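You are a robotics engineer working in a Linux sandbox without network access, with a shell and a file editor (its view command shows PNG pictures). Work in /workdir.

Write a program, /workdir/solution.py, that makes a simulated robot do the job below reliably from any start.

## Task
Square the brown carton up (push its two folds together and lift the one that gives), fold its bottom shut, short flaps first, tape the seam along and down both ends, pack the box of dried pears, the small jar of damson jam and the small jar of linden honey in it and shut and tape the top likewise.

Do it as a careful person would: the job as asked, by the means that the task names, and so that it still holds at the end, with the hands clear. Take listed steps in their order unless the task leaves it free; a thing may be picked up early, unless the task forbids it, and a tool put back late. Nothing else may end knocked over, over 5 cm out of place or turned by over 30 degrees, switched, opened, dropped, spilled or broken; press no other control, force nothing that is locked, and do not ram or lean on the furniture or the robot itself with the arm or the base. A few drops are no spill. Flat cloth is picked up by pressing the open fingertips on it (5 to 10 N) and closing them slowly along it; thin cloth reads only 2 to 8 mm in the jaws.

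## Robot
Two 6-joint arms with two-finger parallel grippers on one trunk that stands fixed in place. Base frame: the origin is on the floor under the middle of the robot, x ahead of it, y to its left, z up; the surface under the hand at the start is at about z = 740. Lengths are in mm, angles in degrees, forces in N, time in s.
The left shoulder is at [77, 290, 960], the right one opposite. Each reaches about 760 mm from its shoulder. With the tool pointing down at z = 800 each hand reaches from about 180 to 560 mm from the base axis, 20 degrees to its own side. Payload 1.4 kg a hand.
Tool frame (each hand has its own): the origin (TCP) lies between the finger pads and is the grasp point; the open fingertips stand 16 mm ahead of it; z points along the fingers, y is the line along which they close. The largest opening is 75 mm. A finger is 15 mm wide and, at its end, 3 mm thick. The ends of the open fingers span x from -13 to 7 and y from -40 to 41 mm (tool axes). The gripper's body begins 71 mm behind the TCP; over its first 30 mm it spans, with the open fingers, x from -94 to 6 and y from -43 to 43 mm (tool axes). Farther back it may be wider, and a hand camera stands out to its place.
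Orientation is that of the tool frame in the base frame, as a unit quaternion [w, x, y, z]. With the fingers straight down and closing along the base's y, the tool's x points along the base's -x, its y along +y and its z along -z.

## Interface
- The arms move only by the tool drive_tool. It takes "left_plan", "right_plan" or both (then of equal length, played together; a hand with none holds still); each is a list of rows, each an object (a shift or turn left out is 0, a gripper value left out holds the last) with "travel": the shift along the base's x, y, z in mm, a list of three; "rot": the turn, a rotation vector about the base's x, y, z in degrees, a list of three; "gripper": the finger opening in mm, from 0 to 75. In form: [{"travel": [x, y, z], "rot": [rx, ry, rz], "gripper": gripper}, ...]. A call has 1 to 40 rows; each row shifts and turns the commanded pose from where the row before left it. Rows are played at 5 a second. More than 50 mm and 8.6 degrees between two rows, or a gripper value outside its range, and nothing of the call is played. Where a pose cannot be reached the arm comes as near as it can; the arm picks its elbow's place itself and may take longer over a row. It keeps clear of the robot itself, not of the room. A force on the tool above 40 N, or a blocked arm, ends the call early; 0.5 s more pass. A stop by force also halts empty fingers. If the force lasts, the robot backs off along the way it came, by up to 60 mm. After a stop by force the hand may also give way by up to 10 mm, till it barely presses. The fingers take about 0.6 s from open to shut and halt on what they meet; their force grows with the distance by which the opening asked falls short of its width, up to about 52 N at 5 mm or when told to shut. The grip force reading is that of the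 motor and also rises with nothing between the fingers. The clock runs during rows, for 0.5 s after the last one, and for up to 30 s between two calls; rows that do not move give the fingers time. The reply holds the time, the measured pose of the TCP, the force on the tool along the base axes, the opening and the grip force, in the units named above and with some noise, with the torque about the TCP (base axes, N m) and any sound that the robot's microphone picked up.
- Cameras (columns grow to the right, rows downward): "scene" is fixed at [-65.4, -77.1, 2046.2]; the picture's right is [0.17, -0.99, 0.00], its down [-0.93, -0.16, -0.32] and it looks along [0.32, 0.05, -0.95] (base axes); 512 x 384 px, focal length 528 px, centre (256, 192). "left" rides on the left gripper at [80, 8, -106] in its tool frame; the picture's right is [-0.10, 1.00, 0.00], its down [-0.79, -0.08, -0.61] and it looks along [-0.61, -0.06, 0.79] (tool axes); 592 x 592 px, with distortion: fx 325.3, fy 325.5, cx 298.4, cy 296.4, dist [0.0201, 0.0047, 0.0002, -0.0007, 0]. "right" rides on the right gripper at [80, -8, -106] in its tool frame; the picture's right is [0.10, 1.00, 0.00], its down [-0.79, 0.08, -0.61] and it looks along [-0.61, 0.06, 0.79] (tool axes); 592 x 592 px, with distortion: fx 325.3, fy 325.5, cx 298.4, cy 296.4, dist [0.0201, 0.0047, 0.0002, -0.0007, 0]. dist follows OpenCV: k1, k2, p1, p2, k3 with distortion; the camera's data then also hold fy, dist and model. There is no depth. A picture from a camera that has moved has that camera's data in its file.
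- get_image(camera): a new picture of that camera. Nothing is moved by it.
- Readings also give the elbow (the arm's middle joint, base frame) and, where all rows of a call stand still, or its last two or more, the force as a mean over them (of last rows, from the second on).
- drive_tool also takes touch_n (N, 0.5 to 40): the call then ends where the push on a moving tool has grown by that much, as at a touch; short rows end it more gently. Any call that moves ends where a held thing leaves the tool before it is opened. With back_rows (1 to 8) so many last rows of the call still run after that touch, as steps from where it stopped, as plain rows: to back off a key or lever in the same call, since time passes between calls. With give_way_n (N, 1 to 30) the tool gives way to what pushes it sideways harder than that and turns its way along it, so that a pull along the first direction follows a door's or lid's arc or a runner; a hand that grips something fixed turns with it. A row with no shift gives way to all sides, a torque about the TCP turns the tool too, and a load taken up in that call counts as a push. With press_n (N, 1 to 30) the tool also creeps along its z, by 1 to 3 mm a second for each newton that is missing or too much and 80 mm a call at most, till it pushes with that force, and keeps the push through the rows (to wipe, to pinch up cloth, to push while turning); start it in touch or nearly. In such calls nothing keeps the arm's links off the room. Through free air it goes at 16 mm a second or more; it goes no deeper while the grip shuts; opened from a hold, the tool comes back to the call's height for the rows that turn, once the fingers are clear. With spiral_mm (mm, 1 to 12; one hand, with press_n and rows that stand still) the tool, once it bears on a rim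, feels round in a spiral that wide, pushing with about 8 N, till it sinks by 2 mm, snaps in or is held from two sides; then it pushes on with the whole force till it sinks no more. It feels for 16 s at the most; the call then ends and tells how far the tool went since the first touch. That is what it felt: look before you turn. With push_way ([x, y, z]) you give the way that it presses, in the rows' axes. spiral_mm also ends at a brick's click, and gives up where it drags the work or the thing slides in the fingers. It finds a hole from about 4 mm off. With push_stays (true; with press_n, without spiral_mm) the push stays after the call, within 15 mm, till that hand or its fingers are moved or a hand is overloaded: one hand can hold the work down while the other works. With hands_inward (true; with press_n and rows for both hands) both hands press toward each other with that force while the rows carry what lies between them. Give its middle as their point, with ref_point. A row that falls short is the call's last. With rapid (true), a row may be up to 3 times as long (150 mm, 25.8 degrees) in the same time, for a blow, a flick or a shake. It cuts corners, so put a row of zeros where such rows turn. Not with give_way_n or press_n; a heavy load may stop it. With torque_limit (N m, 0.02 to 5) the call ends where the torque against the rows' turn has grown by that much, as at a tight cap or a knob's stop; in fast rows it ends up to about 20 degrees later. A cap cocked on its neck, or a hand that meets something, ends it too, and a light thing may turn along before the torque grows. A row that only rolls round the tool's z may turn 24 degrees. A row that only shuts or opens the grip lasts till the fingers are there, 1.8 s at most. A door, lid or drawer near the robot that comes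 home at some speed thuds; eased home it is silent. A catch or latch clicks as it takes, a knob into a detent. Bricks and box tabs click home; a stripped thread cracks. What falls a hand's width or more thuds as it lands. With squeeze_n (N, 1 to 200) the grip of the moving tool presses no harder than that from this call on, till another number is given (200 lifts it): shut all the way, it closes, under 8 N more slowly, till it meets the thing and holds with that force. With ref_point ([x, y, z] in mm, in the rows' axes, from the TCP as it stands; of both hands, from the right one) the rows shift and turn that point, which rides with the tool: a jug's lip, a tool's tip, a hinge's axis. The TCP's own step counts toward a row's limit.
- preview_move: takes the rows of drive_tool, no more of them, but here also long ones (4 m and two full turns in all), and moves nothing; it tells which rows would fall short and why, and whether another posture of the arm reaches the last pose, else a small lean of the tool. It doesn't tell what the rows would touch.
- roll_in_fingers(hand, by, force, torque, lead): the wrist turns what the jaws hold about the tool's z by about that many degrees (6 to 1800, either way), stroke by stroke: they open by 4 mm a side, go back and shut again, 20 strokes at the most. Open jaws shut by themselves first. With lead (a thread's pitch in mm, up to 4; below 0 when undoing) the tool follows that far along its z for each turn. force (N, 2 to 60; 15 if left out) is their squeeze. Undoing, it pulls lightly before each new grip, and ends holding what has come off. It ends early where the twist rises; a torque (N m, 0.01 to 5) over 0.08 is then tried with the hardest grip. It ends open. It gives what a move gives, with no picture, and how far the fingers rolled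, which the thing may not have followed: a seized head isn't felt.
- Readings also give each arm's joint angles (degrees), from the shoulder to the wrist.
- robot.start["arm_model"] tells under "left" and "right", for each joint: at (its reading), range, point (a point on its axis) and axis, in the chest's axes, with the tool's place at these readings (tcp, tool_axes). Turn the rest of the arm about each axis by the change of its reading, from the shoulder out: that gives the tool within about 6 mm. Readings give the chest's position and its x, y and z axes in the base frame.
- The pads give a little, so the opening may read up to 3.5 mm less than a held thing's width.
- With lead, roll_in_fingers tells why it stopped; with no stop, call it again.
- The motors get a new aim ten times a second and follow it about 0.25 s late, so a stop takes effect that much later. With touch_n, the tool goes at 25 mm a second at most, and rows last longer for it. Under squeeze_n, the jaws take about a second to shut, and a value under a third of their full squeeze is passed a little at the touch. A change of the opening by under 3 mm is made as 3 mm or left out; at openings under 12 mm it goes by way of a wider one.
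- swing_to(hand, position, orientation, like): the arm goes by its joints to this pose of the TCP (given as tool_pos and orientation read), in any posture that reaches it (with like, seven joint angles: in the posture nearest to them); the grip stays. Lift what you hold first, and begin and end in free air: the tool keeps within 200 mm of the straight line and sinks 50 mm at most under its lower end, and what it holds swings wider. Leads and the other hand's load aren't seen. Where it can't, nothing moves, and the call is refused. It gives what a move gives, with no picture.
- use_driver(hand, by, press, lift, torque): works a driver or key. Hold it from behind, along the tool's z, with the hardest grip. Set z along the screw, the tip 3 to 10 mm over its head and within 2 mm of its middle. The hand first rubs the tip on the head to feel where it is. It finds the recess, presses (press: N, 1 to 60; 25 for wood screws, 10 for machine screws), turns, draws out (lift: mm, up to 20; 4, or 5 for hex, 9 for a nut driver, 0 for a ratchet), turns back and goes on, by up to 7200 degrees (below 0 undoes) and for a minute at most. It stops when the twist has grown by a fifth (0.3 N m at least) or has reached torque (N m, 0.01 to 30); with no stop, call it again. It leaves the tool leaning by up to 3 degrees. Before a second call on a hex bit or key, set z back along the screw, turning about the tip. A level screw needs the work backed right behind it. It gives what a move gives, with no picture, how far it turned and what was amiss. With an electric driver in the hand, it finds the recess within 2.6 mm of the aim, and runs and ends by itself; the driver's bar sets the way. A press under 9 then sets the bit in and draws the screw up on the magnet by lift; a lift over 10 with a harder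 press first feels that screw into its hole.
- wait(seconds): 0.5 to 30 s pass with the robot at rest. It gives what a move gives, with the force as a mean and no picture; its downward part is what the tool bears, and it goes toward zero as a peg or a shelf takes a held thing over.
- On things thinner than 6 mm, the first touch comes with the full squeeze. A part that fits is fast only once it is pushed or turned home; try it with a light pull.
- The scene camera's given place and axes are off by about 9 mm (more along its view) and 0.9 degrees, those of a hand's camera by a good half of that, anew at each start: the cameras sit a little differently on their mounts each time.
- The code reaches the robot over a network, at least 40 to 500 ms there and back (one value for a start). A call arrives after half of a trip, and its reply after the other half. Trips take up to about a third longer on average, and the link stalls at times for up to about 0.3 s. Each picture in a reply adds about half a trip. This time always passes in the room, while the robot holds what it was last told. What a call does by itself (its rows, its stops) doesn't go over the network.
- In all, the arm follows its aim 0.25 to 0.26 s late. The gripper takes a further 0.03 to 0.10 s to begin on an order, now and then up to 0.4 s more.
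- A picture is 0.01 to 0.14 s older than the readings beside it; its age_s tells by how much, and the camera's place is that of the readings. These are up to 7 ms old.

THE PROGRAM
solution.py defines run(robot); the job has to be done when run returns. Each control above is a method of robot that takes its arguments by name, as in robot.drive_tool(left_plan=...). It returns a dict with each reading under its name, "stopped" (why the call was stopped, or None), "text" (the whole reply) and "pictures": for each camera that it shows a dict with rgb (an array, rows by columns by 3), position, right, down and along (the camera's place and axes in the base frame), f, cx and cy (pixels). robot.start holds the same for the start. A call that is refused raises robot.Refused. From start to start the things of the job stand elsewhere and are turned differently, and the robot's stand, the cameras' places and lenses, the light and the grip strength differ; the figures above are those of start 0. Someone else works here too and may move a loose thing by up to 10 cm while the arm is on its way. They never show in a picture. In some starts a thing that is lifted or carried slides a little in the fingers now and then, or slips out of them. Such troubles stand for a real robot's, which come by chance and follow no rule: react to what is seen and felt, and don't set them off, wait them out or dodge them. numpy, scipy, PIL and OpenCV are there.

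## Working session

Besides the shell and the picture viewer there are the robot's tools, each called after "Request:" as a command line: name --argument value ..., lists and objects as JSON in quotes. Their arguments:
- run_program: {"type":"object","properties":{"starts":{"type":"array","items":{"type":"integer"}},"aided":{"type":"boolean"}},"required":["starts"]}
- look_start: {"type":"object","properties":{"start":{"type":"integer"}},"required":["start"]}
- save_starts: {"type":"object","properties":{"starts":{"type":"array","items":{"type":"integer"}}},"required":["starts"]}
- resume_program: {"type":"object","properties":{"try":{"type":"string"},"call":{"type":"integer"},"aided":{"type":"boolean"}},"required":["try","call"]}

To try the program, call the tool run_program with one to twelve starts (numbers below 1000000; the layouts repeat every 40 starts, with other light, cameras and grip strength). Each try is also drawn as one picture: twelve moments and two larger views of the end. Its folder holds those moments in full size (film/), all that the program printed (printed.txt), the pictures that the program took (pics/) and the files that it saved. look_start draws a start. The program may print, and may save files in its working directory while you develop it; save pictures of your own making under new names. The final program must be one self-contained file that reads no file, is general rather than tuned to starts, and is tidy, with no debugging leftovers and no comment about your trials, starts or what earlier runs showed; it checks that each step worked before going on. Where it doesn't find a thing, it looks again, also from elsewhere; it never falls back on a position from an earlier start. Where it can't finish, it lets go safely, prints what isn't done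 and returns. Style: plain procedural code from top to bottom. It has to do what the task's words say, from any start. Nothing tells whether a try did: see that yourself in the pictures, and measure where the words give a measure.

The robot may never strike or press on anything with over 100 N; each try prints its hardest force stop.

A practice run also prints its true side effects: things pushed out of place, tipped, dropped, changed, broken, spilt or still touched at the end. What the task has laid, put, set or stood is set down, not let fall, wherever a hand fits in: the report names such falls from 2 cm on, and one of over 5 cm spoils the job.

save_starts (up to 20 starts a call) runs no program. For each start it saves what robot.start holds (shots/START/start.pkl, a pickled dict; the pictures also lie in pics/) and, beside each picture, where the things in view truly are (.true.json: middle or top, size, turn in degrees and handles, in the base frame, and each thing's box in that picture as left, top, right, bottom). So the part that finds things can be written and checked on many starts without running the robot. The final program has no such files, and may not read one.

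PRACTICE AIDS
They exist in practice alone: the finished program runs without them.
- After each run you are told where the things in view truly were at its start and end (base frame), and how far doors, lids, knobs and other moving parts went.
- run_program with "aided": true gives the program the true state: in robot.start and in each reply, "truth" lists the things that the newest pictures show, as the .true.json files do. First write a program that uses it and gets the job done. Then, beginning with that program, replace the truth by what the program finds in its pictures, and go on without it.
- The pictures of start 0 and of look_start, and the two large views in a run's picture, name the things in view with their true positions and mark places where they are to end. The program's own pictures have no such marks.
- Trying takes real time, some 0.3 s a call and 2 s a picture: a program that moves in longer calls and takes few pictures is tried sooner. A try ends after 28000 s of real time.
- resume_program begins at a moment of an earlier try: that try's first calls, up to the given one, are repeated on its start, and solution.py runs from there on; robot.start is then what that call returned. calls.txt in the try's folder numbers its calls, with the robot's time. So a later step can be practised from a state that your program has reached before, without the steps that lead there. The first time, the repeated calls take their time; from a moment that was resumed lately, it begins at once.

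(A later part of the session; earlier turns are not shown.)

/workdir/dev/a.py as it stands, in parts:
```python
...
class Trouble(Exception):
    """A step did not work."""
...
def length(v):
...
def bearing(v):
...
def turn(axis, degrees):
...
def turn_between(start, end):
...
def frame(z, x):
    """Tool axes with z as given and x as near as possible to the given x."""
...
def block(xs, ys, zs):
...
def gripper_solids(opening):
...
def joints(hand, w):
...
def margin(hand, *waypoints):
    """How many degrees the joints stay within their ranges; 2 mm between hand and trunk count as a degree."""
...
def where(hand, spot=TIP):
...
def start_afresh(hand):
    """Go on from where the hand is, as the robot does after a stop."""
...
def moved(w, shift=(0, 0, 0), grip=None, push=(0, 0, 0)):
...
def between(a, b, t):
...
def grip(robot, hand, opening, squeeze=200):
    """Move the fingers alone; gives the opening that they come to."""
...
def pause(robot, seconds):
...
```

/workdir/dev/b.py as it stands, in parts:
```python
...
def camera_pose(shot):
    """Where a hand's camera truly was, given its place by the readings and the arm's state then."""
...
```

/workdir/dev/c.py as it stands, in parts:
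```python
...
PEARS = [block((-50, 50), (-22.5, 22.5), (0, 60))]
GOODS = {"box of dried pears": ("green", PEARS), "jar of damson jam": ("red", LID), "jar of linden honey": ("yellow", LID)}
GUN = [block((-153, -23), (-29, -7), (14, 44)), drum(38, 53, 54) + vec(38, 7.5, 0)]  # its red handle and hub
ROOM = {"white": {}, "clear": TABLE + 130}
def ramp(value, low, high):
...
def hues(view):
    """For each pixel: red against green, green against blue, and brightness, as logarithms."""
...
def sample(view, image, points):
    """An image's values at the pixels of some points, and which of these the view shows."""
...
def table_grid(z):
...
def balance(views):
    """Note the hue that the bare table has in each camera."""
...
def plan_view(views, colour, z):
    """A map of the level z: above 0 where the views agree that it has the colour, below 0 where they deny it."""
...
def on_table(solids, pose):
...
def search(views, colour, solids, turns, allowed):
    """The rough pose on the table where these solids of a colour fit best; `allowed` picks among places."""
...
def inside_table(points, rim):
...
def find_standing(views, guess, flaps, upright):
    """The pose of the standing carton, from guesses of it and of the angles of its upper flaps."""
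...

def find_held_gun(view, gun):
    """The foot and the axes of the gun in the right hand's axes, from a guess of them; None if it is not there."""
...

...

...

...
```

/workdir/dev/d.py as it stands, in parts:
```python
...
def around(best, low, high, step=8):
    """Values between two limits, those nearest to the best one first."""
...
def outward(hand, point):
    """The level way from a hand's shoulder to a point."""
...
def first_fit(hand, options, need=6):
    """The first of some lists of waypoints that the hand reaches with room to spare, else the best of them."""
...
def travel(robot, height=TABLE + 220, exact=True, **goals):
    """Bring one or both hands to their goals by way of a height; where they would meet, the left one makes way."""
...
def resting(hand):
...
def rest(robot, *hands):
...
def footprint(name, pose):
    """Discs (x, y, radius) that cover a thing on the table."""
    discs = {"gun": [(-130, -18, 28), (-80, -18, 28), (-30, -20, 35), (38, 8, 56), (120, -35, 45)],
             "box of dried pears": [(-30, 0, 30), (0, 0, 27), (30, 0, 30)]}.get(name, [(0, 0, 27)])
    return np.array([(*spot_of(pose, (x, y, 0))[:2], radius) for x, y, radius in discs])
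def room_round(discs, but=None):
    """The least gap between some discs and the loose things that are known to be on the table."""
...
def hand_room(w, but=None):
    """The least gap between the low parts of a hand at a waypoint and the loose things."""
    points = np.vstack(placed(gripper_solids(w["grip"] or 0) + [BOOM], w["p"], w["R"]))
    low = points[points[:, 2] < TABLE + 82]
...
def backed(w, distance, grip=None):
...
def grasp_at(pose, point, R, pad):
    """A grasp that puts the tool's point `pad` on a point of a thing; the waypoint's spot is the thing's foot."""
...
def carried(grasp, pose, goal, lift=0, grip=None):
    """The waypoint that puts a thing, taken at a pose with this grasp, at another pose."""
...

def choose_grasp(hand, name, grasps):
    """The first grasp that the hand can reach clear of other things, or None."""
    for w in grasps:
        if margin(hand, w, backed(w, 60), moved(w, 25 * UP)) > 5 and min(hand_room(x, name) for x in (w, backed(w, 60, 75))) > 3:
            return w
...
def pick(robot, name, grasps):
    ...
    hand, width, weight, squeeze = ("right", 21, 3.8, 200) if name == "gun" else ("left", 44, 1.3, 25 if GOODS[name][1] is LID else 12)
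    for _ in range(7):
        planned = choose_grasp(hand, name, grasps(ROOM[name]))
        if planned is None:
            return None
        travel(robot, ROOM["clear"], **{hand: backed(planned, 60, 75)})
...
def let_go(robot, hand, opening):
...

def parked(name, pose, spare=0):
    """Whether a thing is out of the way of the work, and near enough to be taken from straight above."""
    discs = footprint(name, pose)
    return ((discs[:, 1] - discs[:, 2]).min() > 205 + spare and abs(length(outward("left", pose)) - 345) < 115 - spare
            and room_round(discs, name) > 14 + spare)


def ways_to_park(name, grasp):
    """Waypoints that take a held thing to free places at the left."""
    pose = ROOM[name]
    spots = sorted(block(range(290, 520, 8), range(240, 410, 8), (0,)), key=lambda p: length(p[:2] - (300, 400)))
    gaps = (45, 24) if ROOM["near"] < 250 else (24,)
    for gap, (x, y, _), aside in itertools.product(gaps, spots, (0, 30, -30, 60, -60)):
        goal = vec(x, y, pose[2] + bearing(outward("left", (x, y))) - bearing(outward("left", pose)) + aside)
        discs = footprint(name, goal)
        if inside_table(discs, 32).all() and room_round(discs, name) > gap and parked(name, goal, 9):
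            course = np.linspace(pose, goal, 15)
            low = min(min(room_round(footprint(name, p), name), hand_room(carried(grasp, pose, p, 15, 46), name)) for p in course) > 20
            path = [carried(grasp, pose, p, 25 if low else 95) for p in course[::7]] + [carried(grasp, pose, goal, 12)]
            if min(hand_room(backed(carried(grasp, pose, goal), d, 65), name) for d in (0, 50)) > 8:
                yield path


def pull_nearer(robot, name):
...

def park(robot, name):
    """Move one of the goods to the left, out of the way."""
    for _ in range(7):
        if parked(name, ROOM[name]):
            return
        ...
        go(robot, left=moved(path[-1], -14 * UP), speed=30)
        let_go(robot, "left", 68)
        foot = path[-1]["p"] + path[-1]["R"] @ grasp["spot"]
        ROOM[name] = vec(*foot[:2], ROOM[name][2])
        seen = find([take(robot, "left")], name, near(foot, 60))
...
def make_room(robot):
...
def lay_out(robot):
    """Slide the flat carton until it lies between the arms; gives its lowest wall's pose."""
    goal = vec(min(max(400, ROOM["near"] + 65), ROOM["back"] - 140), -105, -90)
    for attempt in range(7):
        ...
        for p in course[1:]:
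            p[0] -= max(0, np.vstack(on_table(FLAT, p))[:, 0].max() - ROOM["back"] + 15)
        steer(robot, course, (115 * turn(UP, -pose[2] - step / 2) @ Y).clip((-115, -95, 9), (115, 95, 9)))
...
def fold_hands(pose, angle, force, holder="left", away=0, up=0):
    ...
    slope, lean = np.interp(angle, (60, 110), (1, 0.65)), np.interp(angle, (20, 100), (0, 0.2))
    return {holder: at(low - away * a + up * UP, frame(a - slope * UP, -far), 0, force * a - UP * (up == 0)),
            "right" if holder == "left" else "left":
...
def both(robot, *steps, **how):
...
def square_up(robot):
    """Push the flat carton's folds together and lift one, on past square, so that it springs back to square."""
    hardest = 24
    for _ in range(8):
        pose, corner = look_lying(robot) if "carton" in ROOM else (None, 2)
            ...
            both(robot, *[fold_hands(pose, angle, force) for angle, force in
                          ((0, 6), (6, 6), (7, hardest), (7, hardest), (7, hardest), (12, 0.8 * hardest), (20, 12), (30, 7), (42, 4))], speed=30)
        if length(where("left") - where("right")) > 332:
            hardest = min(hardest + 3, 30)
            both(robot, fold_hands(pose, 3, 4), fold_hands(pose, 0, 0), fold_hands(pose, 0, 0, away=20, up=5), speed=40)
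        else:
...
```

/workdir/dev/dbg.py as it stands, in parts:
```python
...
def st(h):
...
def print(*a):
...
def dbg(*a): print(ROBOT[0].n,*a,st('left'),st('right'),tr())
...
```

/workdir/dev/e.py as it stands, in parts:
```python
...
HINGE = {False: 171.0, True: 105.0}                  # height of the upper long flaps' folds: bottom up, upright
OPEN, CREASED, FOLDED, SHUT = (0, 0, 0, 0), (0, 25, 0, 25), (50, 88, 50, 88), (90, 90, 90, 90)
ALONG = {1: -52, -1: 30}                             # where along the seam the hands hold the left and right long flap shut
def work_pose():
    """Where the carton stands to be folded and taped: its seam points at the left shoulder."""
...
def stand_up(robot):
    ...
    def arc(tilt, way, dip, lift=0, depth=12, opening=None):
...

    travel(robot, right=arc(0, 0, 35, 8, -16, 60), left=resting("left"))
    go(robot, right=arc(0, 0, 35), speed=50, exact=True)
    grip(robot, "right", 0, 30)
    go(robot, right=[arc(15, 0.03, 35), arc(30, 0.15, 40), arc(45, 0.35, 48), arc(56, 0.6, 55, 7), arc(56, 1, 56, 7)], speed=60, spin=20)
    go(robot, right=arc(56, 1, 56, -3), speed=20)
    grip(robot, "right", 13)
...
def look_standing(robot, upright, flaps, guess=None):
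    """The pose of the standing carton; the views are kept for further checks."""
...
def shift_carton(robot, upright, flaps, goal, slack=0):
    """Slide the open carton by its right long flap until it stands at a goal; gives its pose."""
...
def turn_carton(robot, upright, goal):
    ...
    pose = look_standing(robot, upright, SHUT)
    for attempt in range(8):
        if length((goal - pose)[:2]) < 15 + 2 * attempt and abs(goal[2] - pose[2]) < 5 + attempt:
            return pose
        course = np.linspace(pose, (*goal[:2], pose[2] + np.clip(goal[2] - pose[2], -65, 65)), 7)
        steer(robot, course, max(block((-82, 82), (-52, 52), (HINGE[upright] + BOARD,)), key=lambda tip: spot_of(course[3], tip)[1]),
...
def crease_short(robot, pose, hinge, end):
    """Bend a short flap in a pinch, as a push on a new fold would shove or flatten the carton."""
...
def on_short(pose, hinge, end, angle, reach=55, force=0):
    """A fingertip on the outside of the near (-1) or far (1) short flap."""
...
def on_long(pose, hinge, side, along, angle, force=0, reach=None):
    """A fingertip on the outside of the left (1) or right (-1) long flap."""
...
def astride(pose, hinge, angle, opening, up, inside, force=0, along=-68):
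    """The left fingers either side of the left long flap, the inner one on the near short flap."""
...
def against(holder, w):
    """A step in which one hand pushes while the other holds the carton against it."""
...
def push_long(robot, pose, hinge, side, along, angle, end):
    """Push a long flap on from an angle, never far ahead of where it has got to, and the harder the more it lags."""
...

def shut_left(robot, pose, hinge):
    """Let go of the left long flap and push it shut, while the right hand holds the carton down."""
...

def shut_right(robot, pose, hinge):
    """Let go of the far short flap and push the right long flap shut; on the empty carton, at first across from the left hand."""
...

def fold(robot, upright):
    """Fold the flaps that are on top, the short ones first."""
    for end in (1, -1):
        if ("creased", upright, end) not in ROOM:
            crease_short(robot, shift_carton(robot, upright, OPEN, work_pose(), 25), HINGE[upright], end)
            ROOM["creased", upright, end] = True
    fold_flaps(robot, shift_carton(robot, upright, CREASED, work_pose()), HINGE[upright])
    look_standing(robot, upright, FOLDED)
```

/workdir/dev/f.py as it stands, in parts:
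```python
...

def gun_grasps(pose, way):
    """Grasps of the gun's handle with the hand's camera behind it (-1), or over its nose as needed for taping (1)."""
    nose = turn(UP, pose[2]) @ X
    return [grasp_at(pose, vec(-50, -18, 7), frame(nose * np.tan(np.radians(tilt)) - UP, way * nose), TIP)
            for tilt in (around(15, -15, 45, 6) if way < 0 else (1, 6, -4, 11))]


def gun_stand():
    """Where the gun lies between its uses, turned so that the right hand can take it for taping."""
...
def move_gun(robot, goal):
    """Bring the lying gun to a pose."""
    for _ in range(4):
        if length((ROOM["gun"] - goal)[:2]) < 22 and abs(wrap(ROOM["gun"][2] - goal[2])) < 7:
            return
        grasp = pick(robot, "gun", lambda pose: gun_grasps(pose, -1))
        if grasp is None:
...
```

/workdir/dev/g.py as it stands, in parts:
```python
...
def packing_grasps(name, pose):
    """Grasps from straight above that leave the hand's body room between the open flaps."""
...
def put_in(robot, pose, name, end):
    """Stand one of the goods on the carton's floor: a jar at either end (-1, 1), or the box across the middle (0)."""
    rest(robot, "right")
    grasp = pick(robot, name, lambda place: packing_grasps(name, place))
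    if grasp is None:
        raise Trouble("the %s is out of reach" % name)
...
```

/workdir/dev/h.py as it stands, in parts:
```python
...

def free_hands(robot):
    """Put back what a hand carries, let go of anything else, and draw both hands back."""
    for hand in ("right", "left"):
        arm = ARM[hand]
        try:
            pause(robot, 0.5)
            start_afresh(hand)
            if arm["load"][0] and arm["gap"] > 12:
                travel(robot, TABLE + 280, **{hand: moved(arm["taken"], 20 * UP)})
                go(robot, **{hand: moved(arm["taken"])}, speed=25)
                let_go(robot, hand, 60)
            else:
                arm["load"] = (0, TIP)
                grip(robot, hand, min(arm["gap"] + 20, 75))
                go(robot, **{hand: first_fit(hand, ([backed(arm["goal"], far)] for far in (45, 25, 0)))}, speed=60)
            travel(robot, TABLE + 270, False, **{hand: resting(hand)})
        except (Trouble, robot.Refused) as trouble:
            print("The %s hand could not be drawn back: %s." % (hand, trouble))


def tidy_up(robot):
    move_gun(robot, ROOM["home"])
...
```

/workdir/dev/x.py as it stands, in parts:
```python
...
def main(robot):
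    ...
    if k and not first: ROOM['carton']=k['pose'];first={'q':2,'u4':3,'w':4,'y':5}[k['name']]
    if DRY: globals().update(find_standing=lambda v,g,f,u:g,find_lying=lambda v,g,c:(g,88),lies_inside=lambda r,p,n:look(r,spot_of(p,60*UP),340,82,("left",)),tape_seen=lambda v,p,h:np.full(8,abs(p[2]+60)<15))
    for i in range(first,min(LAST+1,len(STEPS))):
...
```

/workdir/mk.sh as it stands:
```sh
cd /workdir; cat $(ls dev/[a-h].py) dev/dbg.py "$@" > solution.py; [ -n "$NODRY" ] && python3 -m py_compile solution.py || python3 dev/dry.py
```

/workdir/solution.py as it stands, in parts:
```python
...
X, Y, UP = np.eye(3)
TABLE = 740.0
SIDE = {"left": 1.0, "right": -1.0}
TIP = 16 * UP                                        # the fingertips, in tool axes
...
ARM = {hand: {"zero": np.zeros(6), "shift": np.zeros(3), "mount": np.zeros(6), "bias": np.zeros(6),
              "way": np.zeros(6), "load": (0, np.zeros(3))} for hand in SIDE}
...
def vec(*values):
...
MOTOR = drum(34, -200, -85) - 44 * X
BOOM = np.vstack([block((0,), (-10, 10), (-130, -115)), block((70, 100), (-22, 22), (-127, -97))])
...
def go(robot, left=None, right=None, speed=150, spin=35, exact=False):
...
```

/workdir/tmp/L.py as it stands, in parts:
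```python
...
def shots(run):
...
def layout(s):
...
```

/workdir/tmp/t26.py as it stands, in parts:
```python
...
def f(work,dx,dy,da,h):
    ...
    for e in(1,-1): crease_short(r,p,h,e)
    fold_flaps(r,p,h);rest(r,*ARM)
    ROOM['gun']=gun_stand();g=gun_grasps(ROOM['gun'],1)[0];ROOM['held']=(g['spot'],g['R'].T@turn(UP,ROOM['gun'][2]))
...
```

```bash
cd /workdir; grep -hE "^[0-9]+ (pushed|left shut|out|right shut)" runs/075*/out.txt runs/076_start{8,11,25}/out.txt | sed 's/C\[[^]]*\]//; s/pushed -*[0-9]*\.[0-9]*/pushed/; s/ t90//' | cut -c1-120; cd tmp; cat > t47.py <<'E'
from L import *
import L
X_=[]
L.dbg_fit=lambda k,x,s:X_.append(x)
for r in('076_start0','076_start8','076_start25','076_start36'):
    room(r);S=[v for v in shots(r) if 'look_standing' in v['by'] and 'fold' in v['by']];G=[]
    for v in S:
        if G and v['n']-G[-1][-1]['n']==1: G[-1].append(v)
        else: G.append([v])
    for V,f in((G[0],FOLDED),(G[-2],FOLDED),(G[-1],FOLDED),(G[-1],CREASED)):
        p,c,fl,up=true_standing(V[-1]['truth']);find_standing(V,p+(5,5,2),f,False);print(r,fl,X_[-1][4:].round(),(X_[-1][:3]-p).round())
E
python3 t47.py
```

```text
246 right shut L e0,0,-1 F0,0,3 g3 R e3,-1,-2 F4,2,9 g0  y-52 Kb40 fb90 lb91 rb90 lw87
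247 out L e0,0,0 F0,0,2 g0 R e2,-2,-2 F3,2,9 g0  y-51 Kb26 fb90 lb90 rb90 ft3 lw87
255 left shut L e-1,-2,1 F0,0,10 g0 R e2,-1,-2 F2,1,7 g0  y-51 Kb90 fb90 lb90 rb90 ft2 lw87
210 pushed 7.0 L e-1,-1,-2 F1,2,3 g4 R e-2,1,-4 F1,-1,6 g0  y-57 Kb41 fb65 lb94 rb88 lw87
217 pushed 6.1 L e0,0,-2 F0,0,2 g4 R e1,3,4 F3,2,5 g0  y-57 Kb41 fb81 lb93 rb88 lw87
218 right shut L e-1,-1,-2 F-2,0,5 g4 R e1,2,0 F2,2,6 g0  y-57 Kb41 fb89 lb93 rb89 lw87
219 out L e-1,-1,1 F1,0,2 g0 R e-1,1,-1 F1,1,8 g0  y-57 Kb25 fb90 lb90 rb90 ft3 lw87
226 pushed 9.9 L e-7,0,-10 F0,1,8 g0 R e-2,2,0 F0,1,7 g0  y-56 Kb90 fb90 lb90 rb90 ft3 lw87
227 left shut L e2,-3,1 F0,0,10 g0 R e-1,1,-1 F2,2,8 g0  y-56 Kb90 fb90 lb90 rb90 ft3 lw87
250 pushed 6.6 L e0,2,-1 F2,0,3 g3 R e-4,-1,-10 F0,-1,6 g0  y-57 Kb40 fb69 lb90 rb88 lw87
255 pushed 1.9 L e0,3,-1 F1,0,3 g3 R e-1,-1,2 F0,0,5 g0  y-57 Kb39 fb77 lb89 rb88 lw87
256 right shut L e-1,2,-2 F0,0,4 g3 R e0,-1,-1 F2,0,7 g0  y-57 Kb39 fb90 lb89 rb89 lw87
257 out L e-1,1,3 F-1,0,1 g0 R e-1,-1,-2 F2,0,10 g0  y-57 Kb26 fb90 lb90 rb90 lw87
264 pushed 8.9 L e-5,2,-6 F1,0,10 g0 R e0,1,-1 F1,0,10 g0  y-57 Kb90 fb90 lb90 rb90 lw87
265 left shut L e2,0,2 F0,1,10 g0 R e0,0,-2 F2,-1,11 g0  y-57 Kb90 fb90 lb90 rb90 lw87
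224 pushed 8.2 L e2,0,-2 F3,1,4 g4 R e-2,-2,-8 F-2,0,7 g0  y-61 Kb42 fb61 lb93 rb88 lw87
230 pushed 3.6 L e1,-1,-2 F0,1,3 g4 R e-2,-2,-1 F0,0,6 g0  y-61 Kb42 fb86 lb93 rb89 lw87
231 right shut L e2,0,-2 F2,-1,2 g4 R e-1,-3,1 F1,0,12 g0  y-61 Kb42 fb90 lb93 rb90 lw87
232 out L e-2,1,2 F1,-1,1 g0 R e-1,-3,1 F0,0,11 g0  y-61 Kb24 fb90 lb90 rb90 lw87
239 pushed 7.9 L e2,3,0 F-1,1,9 g0 R e0,-2,1 F0,0,10 g0  y-61 Kb90 fb90 lb90 rb90 lw87
240 left shut L e5,1,4 F0,1,10 g0 R e-1,-2,1 F0,-1,10 g0  y-61 Kb90 fb90 lb90 rb90 lw87
076_start0 [0.5 0.  0.6 0. ] [  1. 120.  -1. 117.] [ 1. -1.  1.]
076_start0 [-0.8 29.1 -1.4 29. ] [ 43.  99.  -3. 100.] [ 0. -1.  1.]
076_start0 [51.1 86.   8.6 87.6] [ 50. 107. 102.  38.] [1. 1. 0.]
076_start0 [51.1 86.   8.6 87.6] [ 52. 101.   7.  80.] [ 1. -1.  1.]
076_start8 [ 0.6 -0.   0.7 -0. ] [  2. 101.   6. 139.] [-3.  7.  2.]
076_start8 [-0.9 29.  -1.4 28.2] [ 79. 117.  -0.  27.] [0. 1. 2.]
076_start8 [52.9 88.6 52.2 88.6] [56. 91. 58. 90.] [-1.  2.  1.]
076_start8 [52.9 88.6 52.2 88.6] [54. 91. 57.  8.] [-0.  1.  1.]
076_start25 [ 1.2 -0.  -2.   0. ] [  1. 103.  -4. 133.] [0. 0. 0.]
076_start25 [-1.4 29.2 -2.  28.4] [ 54. 124.  61.  31.] [0. 0. 1.]
076_start25 [52.8 88.6 52.2 88.6] [54. 77. 54. 92.] [-1. -0.  0.]
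076_start25 [52.8 88.6 52.2 88.6] [53. 78. 54. 14.] [-1.  1.  1.]
076_start36 [ 0.3 -0.   0.6  0. ] [ 31. 115.   3. 113.] [ 1. -1.  0.]
076_start36 [-1.  28.  -1.4 28.1] [ 83.  85.  -0. 100.] [-0. -3.  0.]
076_start36 [52.9 88.6 52.2 88.6] [58. 94. 54. 95.] [-2. -1.  1.]
076_start36 [52.9 88.6 52.2 88.6] [177. 108. 199.  88.] [ 1. -3.  0.]
```

```bash
cd /workdir/tmp; python3 - <<'E'
from ed import *
sub('c','def find_held_gun(','''def flap_angles(views, pose, hinge):
    """How far the right and the left long flap are folded in: the angles at which their rims lie on edges in the views."""
    angles = np.arange(-20, 93, 2)
    rim = np.vstack([block(range(-90, 91, 10), (2,), (70,)), block((-98, 98), (2,), range(30, 70, 8))])
    rims = np.array([on_table([rim * (1, side, 1) @ turn(X, -side * angle) + (0, 70 * side, hinge) for angle in angles], pose) for side in (-1, 1)])
    score = 0
    for view in views:
        edges = cv2.dilate(np.hypot(*np.gradient(hues(view)[..., 2])), np.ones((3, 3)))
        values, shown = sample(view, ramp(edges, 0.015, 0.05), rims)
        score = score + np.where(shown, values, 0.3).mean(2)
    return angles[cv2.blur(score, (3, 1)).argmax(1)]


def find_held_gun(''')
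E
cat > t47.py <<'E'
from L import *
import L
L.dbg_fit=lambda *a:0
for r in sorted(glob.glob('../runs/'+sys.argv[1])):
    r=r[8:]
    if not glob.glob(f'../runs/{r}/mark*'): continue
    room(r);S=[v for v in shots(r) if 'look_standing' in v.get('by',[])];G=[];o=[]
    for v in S:
        if G and v['n']-G[-1][-1]['n']==1: G[-1].append(v)
        else: G.append([v])
    for V in G:
        p,c,fl,up=true_standing(V[-1]['truth']);q=p+np.random.randn(3)*(2,2,1);a=flap_angles(V,q,HINGE[up]);o.append('%d,%d:%d,%d'%(*fl[::2],*a))
    print(r,*o)
E
python3 t47.py '076*'
```

```text
076_start0 0,0:4,0 0,0:0,2 0,-1:6,-8 0,-1:0,-2 0,-1:2,-4 51,8:52,6 51,8:50,10 51,31:52,32
076_start11 1,0:4,0 1,0:6,-2 1,-1:2,-2 -1,-1:-4,2 0,-1:4,-6 52,52:56,50 52,52:60,46 90,89:-6,20
076_start25 1,-2:2,-2 1,-2:4,-4 1,-2:0,-2 0,-2:0,-4 -1,-2:-2,-2 52,52:54,54 52,52:52,54 90,89:54,12 90,89:-16,28
076_start36 0,0:0,4 0,0:0,4 0,-1:0,0 0,-1:-2,2 -1,-1:0,-2 52,52:54,54 52,52:56,52 89,90:28,60 89,90:4,56
076_start8 0,0:0,4 0,0:6,0 0,-1:4,-4 -1,-1:0,-2 0,-1:2,-4 52,52:52,54 52,52:54,56 90,90:50,64
```

```bash
cd /workdir/tmp; python3 - <<'E'
from ed import *
cut('e','shut_left','shut_right','fold_flaps','fold')
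put('e','''
def fold_shorts(robot, pose, hinge):
    """Fold both short flaps in, and bend the left long flap over their edges in a pinch, to keep them down."""
    def shorts(*how):
        return {"left": on_short(pose, hinge, -1, *how), "right": on_short(pose, hinge, 1, *how)}

    travel(robot, TABLE + hinge + 100, **shorts(-20, 58))
    both(robot, *[shorts(angle, 55, force) for angle, force in ((-3, 0), (20, 0), (45, 3), (80, 4), (110, 4))], speed=40)
    dbg('shorts')
    pause(robot, 3)
    both(robot, shorts(97, 48, 3), speed=40)
    go(robot, left=[on_short(pose, hinge, -1, 60), on_short(pose, hinge, -1, 25, 85), astride(pose, hinge, 0, 50, 90, 14)], speed=80)
    go(robot, left=astride(pose, hinge, 0, 50, 50, 14), speed=60, exact=True)
    go(robot, left=[astride(pose, hinge, *step) for step in ((10, 50, 25, 13), (12, 50, -2, 14, 3), (25, 30, 2, 10, 3), (35, 10, 4, 4, 3),
                                                           (42, 0, 7, 0, 3), (48, 0, 8, 0, 4))], speed=30, spin=12)
    dbg('rolled')
    if ARM["left"]["gap"] < 0.9:
        raise Trouble("the left long flap was not taken hold of")
    pause(robot, 3)
''','''
def shut_right(robot, pose, hinge, pinched):
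    """Let go of the far short flap and push the right long flap shut, at first across from the left hand if that pinches."""
    go(robot, right=[on_short(pose, hinge, 1, 70, 48), on_short(pose, hinge, 1, 10, 70)], speed=60)
    travel(robot, TABLE + hinge + 100, right=on_long(pose, hinge, -1, -35 if pinched else ALONG[-1], -20))
    dbg('beside')
    if pinched:
        go(robot, left=astride(pose, hinge, 40, 0, 8, 0, 5), spin=12)
        push_long(robot, pose, hinge, -1, -35, -8, 58)
        go(robot, right=[on_long(pose, hinge, -1, *step) for step in ((-35, 50), (-35, 12), (ALONG[-1], 12))], speed=50)
    push_long(robot, pose, hinge, -1, ALONG[-1], 30 if pinched else -8, 82)
    both(robot, against("left", on_long(pose, hinge, -1, ALONG[-1], 94, 10)), speed=40)
    dbg('right shut')
''','''
def fold_flaps(robot, pose, upright, right, left):
    """Press all four flaps shut for a while, going on from the angles that the right and the left long flap have."""
    hinge = HINGE[upright]
    if right > 40 or left > 16:
        path = [on_long(pose, hinge, -1, ALONG[-1], angle, force) if right > 40 else on_short(pose, hinge, 1, angle, 48, force / 3)
                for angle, force in ((20, 0), (50, 0), (75, 4), (95, 10))]
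        travel(robot, TABLE + hinge + 100, right=path[0], left=resting("left"))
        go(robot, right=path, speed=40)
    else:
        fold_shorts(robot, pose, hinge)
        # A taped bottom holds the carton askew, so that the right flap gets past the short ones only once they lie flat.
        if not upright:
            shut_right(robot, pose, hinge, True)
        go(robot, left=astride(pose, hinge, 29, 0, 11, 0), spin=15)
        grip(robot, "left", 24)
        go(robot, left=[astride(pose, hinge, 26, 24, up, 10) for up in (14, 100)], speed=60)
        right, left = 0 if upright else 90, 22
    outside = [on_long(pose, hinge, 1, ALONG[1], left - 22, 0, reach) for reach in (92, 56)]
    travel(robot, TABLE + hinge + 88, False, left=outside[0])
    go(robot, left=outside[1], speed=60)
    dbg('out')
    push_long(robot, pose, hinge, 1, ALONG[1], left - 2, 82)
    both(robot, against("right", on_long(pose, hinge, 1, ALONG[1], 92, 9 if right > 40 else 15)), speed=40)
    dbg('left shut')
    if right <= 40:
        shut_right(robot, pose, hinge, False)
    pause(robot, 6)
    go(robot, **{hand: [on_long(pose, hinge, s, ALONG[s], angle) for angle in (85, 55, 20)] for hand, s in SIDE.items()}, speed=45)
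''','''
def fold(robot, upright):
    """Fold the flaps that are on top, the short ones first, so that they stay more than half shut."""
    for end in (1, -1):
        if ("creased", upright, end) not in ROOM:
            crease_short(robot, shift_carton(robot, upright, OPEN, work_pose(), 25), HINGE[upright], end)
            ROOM["creased", upright, end] = True
    if ("begun", upright) not in ROOM:
        pose = shift_carton(robot, upright, CREASED, work_pose())
        ROOM["begun", upright] = True
        fold_flaps(robot, pose, upright, 0, 0)
    for _ in range(3):
        pose = look_standing(robot, upright, FOLDED)
        angles = flap_angles(ROOM["views"], pose, HINGE[upright])
        dbg('flaps',angles)
        if min(angles) > 40:
            return
        fold_flaps(robot, shift_carton(robot, upright, CREASED, work_pose()) if angles[0] < 12 else pose, upright, *angles)
    raise Trouble("the long flaps do not stay folded")
''')
sub('e','''    travel(robot, right=arc(0, 0, 35, 8, -16, 60), left=resting("left"))
    go(robot, right=arc(0, 0, 35), speed=50, exact=True)
    grip(robot, "right", 0, 30)
    go(robot, right=[arc(15, 0.03, 35), arc(30, 0.15, 40), arc(45, 0.35, 48), arc(56, 0.6, 55, 7), arc(56, 1, 56, 7)], speed=60, spin=20)
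''','''    path = first_fit("right", ([arc(0, 0, dip, 8, -14, 60), arc(0, 0, dip), arc(15, 0.03, dip), arc(30, 0.15, max(dip, 40))]
                               for dip in (35, 42, 49)), 3)
    travel(robot, right=path[0], left=resting("left"))
    go(robot, right=path[1], speed=50, exact=True)
    if grip(robot, "right", 0, 30) < 0.9:
        raise Trouble("the upper flap was not taken hold of")
    go(robot, right=path[2:] + [arc(45, 0.35, 49), arc(56, 0.6, 55, 7), arc(56, 1, 56, 7)], speed=60, spin=20)
''')
sub('d','min(max(400, ROOM["near"] + 65), ROOM["back"] - 140)','min(max(412, ROOM["near"] + 65), ROOM["back"] - 132)','- ROOM["back"] + 15)','- ROOM["back"] + 10)',
'force * a - UP * (up == 0)','force * a - 3.5 * UP * (up == 0)',
'    hardest = 24\n','','            hardest = min(hardest + 3, 30)\n','',
'(7, hardest), (7, hardest), (7, hardest), (12, 0.8 * hardest)','(7, 24), (7, 24), (7, 24), (12, 19)')
put('h','''
def free_hands(robot):
    """Let go of the carton, put back what a hand carries, and draw both hands back."""
    for hand in sorted(ARM, key=lambda hand: ARM[hand]["load"][0]) * 2:
        arm = ARM[hand]
        try:
            pause(robot, 0.5)
            start_afresh(hand)
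            if arm["load"][0] and arm["gap"] > 12:
                go(robot, **{hand: first_fit(hand, ([moved(backed(arm["goal"], far), 15 * UP)] for far in (130, 80, 30)))}, speed=60)
                travel(robot, TABLE + (210 if hand == "left" else 150), **{hand: moved(arm["taken"], 20 * UP)})
                go(robot, **{hand: moved(arm["taken"])}, speed=25)
                let_go(robot, hand, 60)
            elif where(hand)[2] < TABLE + 260 and where(hand)[1] * SIDE[hand] < 300:
                grip(robot, hand, min(arm["gap"] + 20, 75))
                go(robot, **{hand: first_fit(hand, ([backed(arm["goal"], far)] for far in (45, 25, 0)))}, speed=60)
            arm["load"] = (0, TIP)
            travel(robot, TABLE + 270, False, **{hand: resting(hand)})
        except (Trouble, robot.Refused) as trouble:
            print("The %s hand could not be drawn back: %s." % (hand, trouble))
''')
sub('h','''            free_hands(robot)
''','''            free_hands(robot)
            if any(arm["load"][0] for arm in ARM.values()):
                break
''')
s=open('t26.py').read().replace("fold_flaps(r,p,h);","[fold_flaps(r,p,h==105,*a) for a in((0,0),(52,5),(0,26))];");open('t26.py','w').write(s)
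sub('x',"tape_seen=lambda v,p,h:np.full(8,abs(p[2]+60)<15))","tape_seen=lambda v,p,h:np.full(8,abs(p[2]+60)<15),flap_angles=lambda *a:(52,52))")
E
python3 t26.py; cd ..; M=m2 ./mk.sh dev/x.py
```

```text
fold_flaps:197 [ 20  31  20  65  85 143 999] hh(385, -10, -15, 5, 171)
fold_flaps:200 [ -2  31  24  64  85 143 999] L(428, 15, -15, -5, 105) hh(385, -10, -15, 5, 171)
(array([58, 66, 74, 82]), array([ 10,  70, 242,  48]))
Trouble in packing the box of dried pears: the box of dried pears is out of reach.
394 pack line 1573 put_in line 1545 L e-2,-7,3 F0,0,0 g75 R e0,-1,0 F-1,0,-1 g75 C[350, -107, 861] y-58 t90 lw76
ALL DONE
dry left [-22. -18.  41. -68.  14. -95.] [ 50.  60. 148.  87. 111.  92.] t=922
dry right [-38. -19.  46. -77.  10. -92.] [ 52.  54. 145.  85. 141.  91.] t=922
```

```bash
cd /workdir/tmp; cat > t48.py <<'E'
from L import *
for f in sorted(glob.glob('../runs/076*/mark_m1.pkl')):
    g,kw,n=pickle.load(open(f,'rb'));ROOM.update(g['ROOM']);ARM.update(g['ARM']);n='box of dried pears'
    print(f[8:19],[ROOM[k].round() for k in GOODS],[(round(margin('left',w,backed(w,60))),round(min(hand_room(x,n) for x in(w,backed(w,60,75))))) for w in packing_grasps(n,ROOM[n])],[choose_grasp('left',k,packing_grasps(k,ROOM[k])) is not None for k in GOODS])
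    if 'start11' in f: print([joints('left',x) for w in packing_grasps(n,ROOM[n]) for x in(w,backed(w,60))],ARM['left']['zero'])
E
python3 t48.py
```

```text
076_start0/ [array([401., 399.,  90.]), array([301., 402.,   0.]), array([360., 262.,   0.])] [(38, 34), (12, 32)] [True, True, True]
076_start11 [array([304., 279.,  11.]), array([398., 373.,   0.]), array([296., 396.,   0.])] [(2, 54), (-49, 46)] [False, True, True]
[array([  4.7,  13.8, 135.6,  30.6,  90. ,  15.5]), array([  4.7,   4.7, 129.3,  46. ,  90. ,  15.5]), array([   6.6,    8.9,  142. ,   29.1,   90. , -162.6]), array([   6.6,   -1. ,  135.3,   45.7,   90. , -162.6])] [ 0.  -0.1 -0.2 -0.1  0.3  4.1]
076_start25 [array([305., 290., 162.]), array([396., 376.,   0.]), array([297., 399.,   0.])] [(-43, 42), (3, 30)] [False, True, True]
076_start36 [array([394., 294.,  77.]), array([512., 327.,   0.]), array([299., 325.,   0.])] [(40, 36), (18, 30)] [True, True, True]
076_start8/ [array([469., 331.,  80.]), array([381., 269.,   0.]), array([409., 399.,   0.])] [(26, 23), (17, 5)] [True, True, True]
```

```bash
cd /workdir/tmp; python3 - <<'E'
from ed import *
import re
s=open('../dev/g.py').read();m=re.search(r'^def packing_grasps.*?\n\n\n',s,re.S|re.M);cut('g','packing_grasps')
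sub('d','def parked(',m.group(0)+'def parked(','''            and room_round(discs, name) > 14 + spare)''','''            and room_round(discs, name) > 14 + spare and choose_grasp("left", name, packing_grasps(name, pose), 0.7 * spare) is not None)''',
'def choose_grasp(hand, name, grasps):','def choose_grasp(hand, name, grasps, spare=0):',
'''        if margin(hand, w, backed(w, 60), moved(w, 25 * UP)) > 5 and min(hand_room(x, name) for x in (w, backed(w, 60, 75))) > 3:''',
'''        if min(margin(hand, w, backed(w, 60), moved(w, 25 * UP)) - 2, hand_room(w, name), hand_room(backed(w, 60, 75), name)) > 3 + spare:''',
'and near enough to be taken from straight above','and can be taken from straight above')
sub('g','''    rest(robot, "right")
''','''    rest(robot, "right")
    park(robot, name)
''')
E
ls t*.py | tail -30 | tr '\n' ' '; grep -l ways_to_park *.py
```

```text
t24.py t25.py t26.py t27.py t28.py t29.py t3.py t30.py t31.py t32.py t33.py t34.py t35.py t36.py t37.py t38.py t39.py t4.py t40.py t41.py t42.py t43.py t44.py t45.py t46.py t47.py t48.py t5.py t6.py top.py 
```

```bash
cd /workdir/tmp; cat > t49.py <<'E'
from W import *
import L
L.dbg_pick=lambda n:0;L.grip=lambda r,h,o,s=200:o or(21 if s==200 else 44)
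L.find=lambda v,n,a=None:ROOM[n]
def g(robot,left=None,right=None,**k):
    for h,w in(('left',left),('right',right)):
        if not w: continue
        for x in([w] if isinstance(w,dict) else w):
            m=min(margin(h,between(ARM[h]['goal'],x,t)) for t in(.5,1))
            if m<-2: OUT.append('m%d@%s'%(m,traceback.extract_stack()[-2].name))
            if h=='left' and ARM[h]['load'][0]: CUR['turn']=bearing((x['R']@ARM[h]['taken']['R'].T)[:,0])
            ARM[h].update(goal=dict(x,grip=None),p=x['p'],R=x['R'])
L.go=g;CUR={}
_lg=L.let_go
def lg(r,h,o):
    if h=='left': ROOM[CUR['n']]=ROOM[CUR['n']]+(0,0,CUR['turn']);OUT.append(CUR['n'][-3:])
    _lg(r,h,o)
L.let_go=lg;_p=L.park;_pn=L.pull_nearer
def pk(r,n): CUR['n']=n;_p(r,n)
def pn(r,n): OUT.append('pull');_pn(r,n)
L.park=pk;L.pull_nearer=pn
for s in map(int,sys.argv[1:]) if sys.argv[1:] else range(40):
    T=layout(s);reset(420,700);OUT=[];t0=time.time()
    for h in ARM: ARM[h]['load']=(0,TIP)
    for n in(*GOODS,'gun'):
        t=next((t for k,t in T.items() if k.endswith(n)),None);ROOM[n]=vec(*t['centre'][:2],t['yaw']) if t else None
    if ROOM['gun'] is None: ROOM['gun']=vec(655,-635,5);OUT.append('nogun')
    if any(ROOM[n] is None for n in GOODS): print(s,'unseen');continue
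    ROOM['near']=np.clip(T['brown carton']['centre'][0]-200,140,344);ROOM['left']=312 if s==16 else 340;ROOM['home']=ROOM['gun']
    try:
        make_room(Ideal());OUT+=['NOGRASP'+n[-3:] for n in GOODS if choose_grasp('left',n,packing_grasps(n,ROOM[n])) is None]
    except Trouble as e: OUT.append('!!'+str(e)+CUR['n'][-5:])
    try: move_gun(Ideal(),gun_stand());move_gun(Ideal(),ROOM['home'])
    except Trouble as e: OUT.append('!!'+str(e)+str(ROOM['home']))
    if len(OUT)>3 or any(len(o)>3 for o in OUT): print(s,ROOM['near'],*OUT,'%ds'%(time.time()-t0),flush=True)
E
time python3 t49.py
```

```text
0 140.0 !!the left hand finds no way to its workn jam 0s
1 246.0 nogun ney pull pull ars jam !!the tape gun could not be brought to its place[ 655. -635.    5.] 0s
2 140.0 jam ars !!the left hand finds no way to its workhoney 1s
3 150.0 ars jam !!the left hand finds no way to its workhoney 0s
4 323.0 nogun ney jam pull pull !!the left hand finds no way to its workpears !!the tape gun could not be brought to its place[ 655. -635.    5.] 0s
5 178.0 nogun ney jam pull ars !!the tape gun could not be brought to its place[ 655. -635.    5.] 0s
6 344.0 nogun ney !!the left hand finds no way to its workpears !!the tape gun could not be brought to its place[ 655. -635.    5.] 0sTraceback (most recent call last):
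  File "/workdir/tmp/t49.py", line 29, in <module>
    ROOM['near']=np.clip(T['brown carton']['centre'][0]-200,140,344);ROOM['left']=312 if s==16 else 340;ROOM['home']=ROOM['gun']
                         ~^^^^^^^^^^^^^^^^
KeyError: 'brown carton'

real	0m6.138s
user	0m5.601s
sys	0m0.132s
```

```bash
cd /workdir/tmp; grep -h "'near'" ../runs/076*/out.txt | cut -c1-100; cat > t50.py <<'E'
from L import *
E={}
for s in range(40):
    T=layout(s);P=pickle.load(open(f'/workdir/shots/{s}/start.pkl','rb'))['pictures']['scene'];rgb=np.array(P['rgb'])
    v=dict(camera='scene',rgb=rgb,f=P['f'],centre=vec(P['cx'],P['cy']),place=vec(*P['position']),axes=np.column_stack([P[k] for k in('right','down','along')]),open=rgb.max(2)>=0);balance([v])
    bare=plan_view([v],'table',TABLE)>0;g=table_grid(TABLE);n,lab,st,_=cv2.connectedComponentsWithStats(np.uint8(cv2.morphologyEx(np.uint8(bare),cv2.MORPH_OPEN,np.ones((5,5)))));b=lab==1+st[1:,4].argmax()
    E[s]=(g[np.flatnonzero(b.sum(1)>25)[0],0,0],g[0,np.flatnonzero(b.sum(0)>12)[-1],1])
    f=lambda n:next(('%d,%d'%tuple(t['centre'][:2])+(',%d'%t['yaw'] if n in('gun','brown carton') else '') for k,t in T.items() if k.endswith(n)),'-')
    print(s,'%d %d'%E[s],f('brown carton'),f('gun'),end=' | ' if s%2==0 else '\n')
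pickle.dump(E,open('edges.pkl','wb'))
E
python3 t50.py
```

```text
{'near': 140, 'left': 472, 'right': -788, 'back': 557, 'work': 415} [ 449.5 -458.6   11.2]
{'near': 140, 'left': 472, 'right': -772, 'back': 558, 'work': 415} [ 367.6 -410.2   22.9]
{'near': 140, 'left': 500, 'right': -732, 'back': 528, 'work': 386} [ 353.6 -404.3   23.7]
{'near': 140, 'left': 364, 'right': -800, 'back': 664, 'work': 415} [ 401.2 -586.8  -11.1]
{'near': 292, 'left': 500, 'right': -732, 'back': 695, 'work': 415} [ 501.  -386.2   33. ]
0 140 524 322,-118,-3 451,-459,10 | 1 264 424 446,-31,-75 -
2 204 360 303,-167,-74 418,-563,21 | 3 156 404 350,-147,-71 401,-527,16
4 156 360 523,-143,-105 - | 5 236 308 378,-231,-99 -
6 140 556 547,-95,-107 - | 7 228 320 - -
8 284 508 440,-29,-86 - | 9 140 372 428,-277,-106 -
10 140 556 501,-150,-41 - | 11 140 556 354,-98,-139 372,-410,23
12 156 520 520,-94,-101 497,-446,32 | 13 148 468 415,-145,-4 577,-496,5
14 140 412 476,-127,-111 - | 15 140 440 485,-130,-103 -
16 172 316 - - | 17 140 460 440,-113,-105 -
18 280 432 - - | 19 140 496 412,-222,-100 409,-576,10
20 140 400 531,-160,-93 - | 21 140 436 426,-177,-63 512,-514,5
22 144 456 487,-115,-79 - | 23 252 388 429,-134,-73 556,-476,-5
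24 140 556 443,-145,-81 - | 25 140 556 281,-49,-80 357,-406,22
26 140 480 395,-90,-90 409,-476,10 | 27 140 556 - 409,-476,10
28 140 400 - - | 29 216 460 478,-129,-96 470,-448,-7
30 140 556 483,-134,-67 515,-450,19 | 31 176 396 318,-206,-26 505,-563,10
32 140 364 448,-226,-74 503,-538,19 | 33 140 428 419,-99,-95 -
34 140 416 423,-118,-85 - | 35 140 512 383,-76,-105 449,-401,11
36 140 384 396,-208,-76 403,-588,-12 | 37 140 556 354,-113,-74 429,-468,14
38 140 556 - 467,-547,6 | 39 140 556 433,-135,-117 -
```

```bash
cd /workdir/tmp; python3 - <<'E'
from ed import *
put('d','''
def parked(name, pose, ready, spare=0):
    """Whether a thing is out of the way of the work and, if it is to be ready, can be taken for packing."""
    discs = footprint(name, pose)
    return ((discs[:, 1] - discs[:, 2]).min() > 198 + spare and room_round(discs, name) > 12 + spare
            and (not ready or choose_grasp("left", name, packing_grasps(name, pose), spare / 2) is not None))
''','''
def ways_to_park(name, grasp):
    """Waypoints that take a held thing to free places at the left, the roomy and handy ones first."""
    pose = ROOM[name]
    spots = block(np.arange(max(290, ROOM["near"] + 33), 630, 8), np.arange(min(400, ROOM["left"] - 33), 230, -7), (0,))
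    wishes = [(45, True)] * int(ROOM["near"] < 250 and ROOM["left"] > 400) + [(23, True), (23, False)]
    for (gap, ready), (x, y, _), aside in itertools.product(wishes, sorted(spots, key=lambda p: length(p - spots[0])), (0, 20, -20, 40, -40, 60, -60)):
        goal = vec(x, y, pose[2] + bearing(outward("left", (x, y))) - bearing(outward("left", pose)) + aside)
        discs = footprint(name, goal)
        if inside_table(discs, 32).all() and room_round(discs, name) > gap and parked(name, goal, ready, 10):
            course = np.linspace(pose, goal, 15)
            low = min(min(room_round(footprint(name, p), name), hand_room(carried(grasp, pose, p, 15, 46), name)) for p in course) > 20
            path = [carried(grasp, pose, p, 25 if low else 95) for p in course[::7]] + [carried(grasp, pose, goal, 12)]
            if min(hand_room(backed(carried(grasp, pose, goal), d, 65), name) for d in (0, 50)) > 8:
                yield path
''')
sub('d','def park(robot, name):','def park(robot, name, ready=False):','if parked(name, ROOM[name]):','if parked(name, ROOM[name], ready):',
'gripper_solids(w["grip"] or 0) + [BOOM]','gripper_solids(w["grip"] or 0) + [BOOM, MOTOR, (MOTOR[::2] + MOTOR[1::2]) / 2]')
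sub('g','park(robot, name)','park(robot, name, True)')
put('f','''
def gun_grasps(pose, way):
    """Grasps of the gun's handle with the hand's camera behind it (-1), or over its nose as needed for taping (1)."""
    nose = turn(UP, pose[2]) @ X
    return [grasp_at(pose, vec(along, -18, 7), frame(nose * np.tan(np.radians(tilt)) - UP, way * nose), TIP)
            for along in ((-60, -80, -100) if way < 0 else (-52,)) for tilt in (around(15, -15, 45, 6) if way < 0 else (1, 6, -4, 11))]
''')
sub('f','lambda pose: gun_grasps(pose, -1))','grasps)','''    """Bring the lying gun to a pose."""
''','''    """Bring the lying gun to a pose."""
    def grasps(pose):
        return sorted(gun_grasps(pose, -1), key=lambda w: -min(4, margin("right", carried(w, pose, goal), carried(w, pose, goal, 18))))

''')
s=open('t49.py').read()
s=s.replace("ROOM['near']=np.clip(T['brown carton']['centre'][0]-200,140,344);ROOM['left']=312 if s==16 else 340;","m=np.mean([ROOM[n] for n in GOODS],0);ROOM['near']=np.clip(m[0]-220,140,350);ROOM['left']=min(pickle.load(open('edges.pkl','rb'))[s][1]-4,max(312,m[1]+350));").replace(";OUT.append('nogun')","").replace("print(s,ROOM['near'],","print(s,int(ROOM['near']),int(ROOM['left']),")
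s=s.replace("OUT+=['NOGRASP'+n[-3:] for n in GOODS if choose_grasp('left',n,packing_grasps(n,ROOM[n])) is None]","OUT.append('/')\n        for n in GOODS: pk(Ideal(),n,True);ROOM[n]=None").replace("def pk(r,n): CUR['n']=n;_p(r,n)","def pk(r,n,*a): CUR['n']=n;_p(r,n,*a)").replace("len(OUT)>3 or","len(OUT)>4 or")
s=s.replace("    if ROOM['gun'] is None","    if s==16: ROOM.update(zip(GOODS,(vec(673,39,-23),vec(499,-45,0),vec(589,-78,0))))\n    if ROOM['gun'] is None")
open('t49.py','w').write(s)
E
time python3 t49.py
```

```text
1 350 420 ney pull jam / pull ars 0s
4 340 356 ney jam pull pull ars / 0s
5 266 304 ney jam pull ars / 0s
14 272 408 ney jam pull pull ars / 0s
16 350 312 jam ney pull ars / ars ars ars ars ars ars ars !!the box of dried pears could not be moved out of the waypears 4s
18 344 428 jam ney pull ars / 0s
19 176 384 ney jam pull ars / 0s
22 280 452 jam pull ars / 37s
28 235 396 jam pull ars / 0s
31 263 392 jam ney pull ars / 0s
32 240 360 ney jam pull ars / 0s
37 167 437 ney jam pull ars / 0s
real	1m15.165s
user	1m14.452s
sys	0m0.072s
```

```bash
cd /workdir/tmp; cat >> t49.py <<'E'
    if sys.argv[1:]: print([ROOM[n] for n in GOODS])
E
python3 t49.py 16; python3 - <<'E'
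from L import *
n='box of dried pears'
for x in(520,535,550,565):
    print(x,[round(max(margin('left',w,backed(w,d)) for w in packing_grasps(n,vec(x,275,0)))) for d in(0,40,60,80)])
S=shots('076_start16');V=S[:16]
for h in ARM: ARM[h].update(S[-1]['arm'][h])
for v in V: v['place'],v['axes']=camera_pose(v)
balance(V);b=plan_view(V,'table',TABLE);g=table_grid(TABLE)
for i in(55,70,90,110): print(g[i,0,0],g[i,np.flatnonzero(b[i]>0)[-1],1])
E
```

```text
16 350 312 jam ney pull ars / ars ars ars ars ars ars ars !!the box of dried pears could not be moved out of the waypears 3s
[array([559., 258., -31.]), array([383. , 279. ,  34.4]), array([455. , 251. ,  28.5])]
520 [29, 22, 18, 14]
535 [25, 18, 14, 9]
550 [17, 10, 5, -2]
565 [4, -8, -22, -28]
360.0 412.0
420.0 308.0
500.0 432.0
580.0 476.0
```

```bash
cd /workdir/tmp; python3 - <<'E'
from ed import *
sub('d','room_round(discs, name) > 12 + spare','room_round(discs, name) > 8 + spare','sorted(spots, key=lambda p: length(p - spots[0]))','sorted(spots, key=lambda p: p[0] - p[1] / 5)',
'[(45, True)] * int(ROOM["near"] < 250 and ROOM["left"] > 400) + [(23, True), (23, False)]','(np.interp(ROOM["left"] - spots[0, 0], (-30, 100), (18, 45)), True), (18, True), (18, False)',
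'''    for _ in range(7):
        if parked(name, ROOM[name], ready):
            return
''','''    for attempt in range(8):
        if parked(name, ROOM[name], ready or attempt > 3):
            return
''')
E
time python3 t49.py;cd ..;  M=m2 ./mk.sh dev/x.py
```

```text
1 350 420 ney pull jam / pull ars 0s
4 340 356 ney jam pull pull ars / 0s
5 266 304 ney jam pull ars / 0s
14 272 408 ney jam pull pull ars / 0s
16 350 312 jam ney pull ars / ars ars ars ars ars ars ars ars !!the box of dried pears could not be moved out of the waypears 7s
18 344 428 jam ney pull ars / 0s
19 176 384 ney jam pull ars / 0s
22 280 452 jam pull ars / 46s
28 235 396 jam pull ars / 0s
31 263 392 jam ney pull ars / 0s
32 240 360 ney jam pull ars / 0s
37 167 437 ney jam pull ars / 0s
Trouble in packing the box of dried pears: the box of dried pears could not be moved out of the way.
466 pack line 1577 put_in line 1546 park line 1037 L e7,4,7 F0,0,0 g75 R e0,-1,0 F-1,0,-1 g75 C[350, -107, 861] y-58 t90 lw76
ALL DONE
dry left [-22. -18.  41. -68.  14. -95.] [ 50.  60. 148.  87. 111.  92.] t=1034
dry right [-39. -19.  46. -76.  10. -92.] [ 52.  54. 145.  85. 141.  91.] t=1034
real	1m20.629s
user	1m20.671s
sys	0m0.068s
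```

```bash
cd /workdir/tmp; python3 - <<'E'
from ed import *
sub('d','''    for attempt in range(8):
        if parked(name, ROOM[name], ready or attempt > 3):
''','''    put_down = False
    for _ in range(8):
        if parked(name, ROOM[name], ready or not put_down):
''','''        let_go(robot, "left", 68)
''','''        let_go(robot, "left", 68)
        put_down = True
''','vec(*foot[:2], ROOM[name][2])','vec(*foot[:2], ROOM[name][2] + turn_between(grasp["R"], path[-1]["R"])[2])')
put('d','''
def ways_to_park(name, grasp):
    """Waypoints that take a held thing to free places at the left; a narrow table's near end is kept for the box."""
    pose, first = ROOM[name], max(290, ROOM["near"] + 33)
    kept = 120 * (ROOM["left"] < 335 and name != BOX and ROOM[BOX] is not None)
    spots = sorted(block(np.arange(first + kept, 630, 8), np.arange(min(400, ROOM["left"] - 33), 230, -7), (0,)), key=lambda p: p[0] - p[1] / 5)
    wishes = (np.interp(ROOM["left"] - first, (-30, 100), (18, 45)), True), (18, True), (18, False)
    for (gap, ready), (x, y, _), aside in itertools.product(wishes, spots, around(0, -60, 60, 20)):
        goal = vec(x, y, pose[2] + bearing(outward("left", (x, y))) - bearing(outward("left", pose)) + aside)
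        discs, down = footprint(name, goal), carried(grasp, pose, goal)
        if (inside_table(discs, 32).all() and room_round(discs, name) > gap and margin("left", down) > 4
                and min(hand_room(backed(down, far, 65), name) for far in (0, 50)) > 8 and parked(name, goal, ready, 10)):
            course = np.linspace(pose, goal, 15)
            low = min(min(room_round(footprint(name, p), name), hand_room(carried(grasp, pose, p, 15, 46), name)) for p in course) > 20
            yield [carried(grasp, pose, p, 25 if low else 95) for p in course[::7]] + [moved(down, 12 * UP)]
''')
sub('d','"box of dried pears": [(-30','BOX: [(-30')
sub('c','GOODS = {"box of dried pears":','BOX = "box of dried pears"\nGOODS = {BOX:')
E
time python3 t49.py;cd ..;  M=m2 ./mk.sh dev/x.py
```

```text
1 350 420 ney pull pull ars jam / 0s
3 156 400 ars jam ney / ars 3s
4 340 356 ney jam pull pull ars / 0s
5 266 304 ney jam pull !!the left hand finds no way to its workpears 1s
7 247 316 ney jam ars / ars ars 3s
14 272 408 ney jam pull pull ars / 0s
16 350 312 jam ney pull !!the left hand finds no way to its workpears 5s
18 344 428 jam ney pull ars / 0s
19 176 384 ney jam pull ars / 0s
22 280 452 jam pull ars / 29s
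28 235 396 jam pull ars / 0s
31 263 392 jam ney pull ars / 0s
32 240 360 ney jam pull ars / 0s
37 167 437 ney jam pull ars / 0s
ALL DONE
dry left [-22. -18.  41. -68.  14. -95.] [ 50.  60. 148.  87. 111.  92.] t=947
dry right [-39. -19.  46. -76.  10. -92.] [ 52.  54. 145.  85. 141.  91.] t=947
real	1m12.435s
user	1m11.864s
sys	0m0.088s
```

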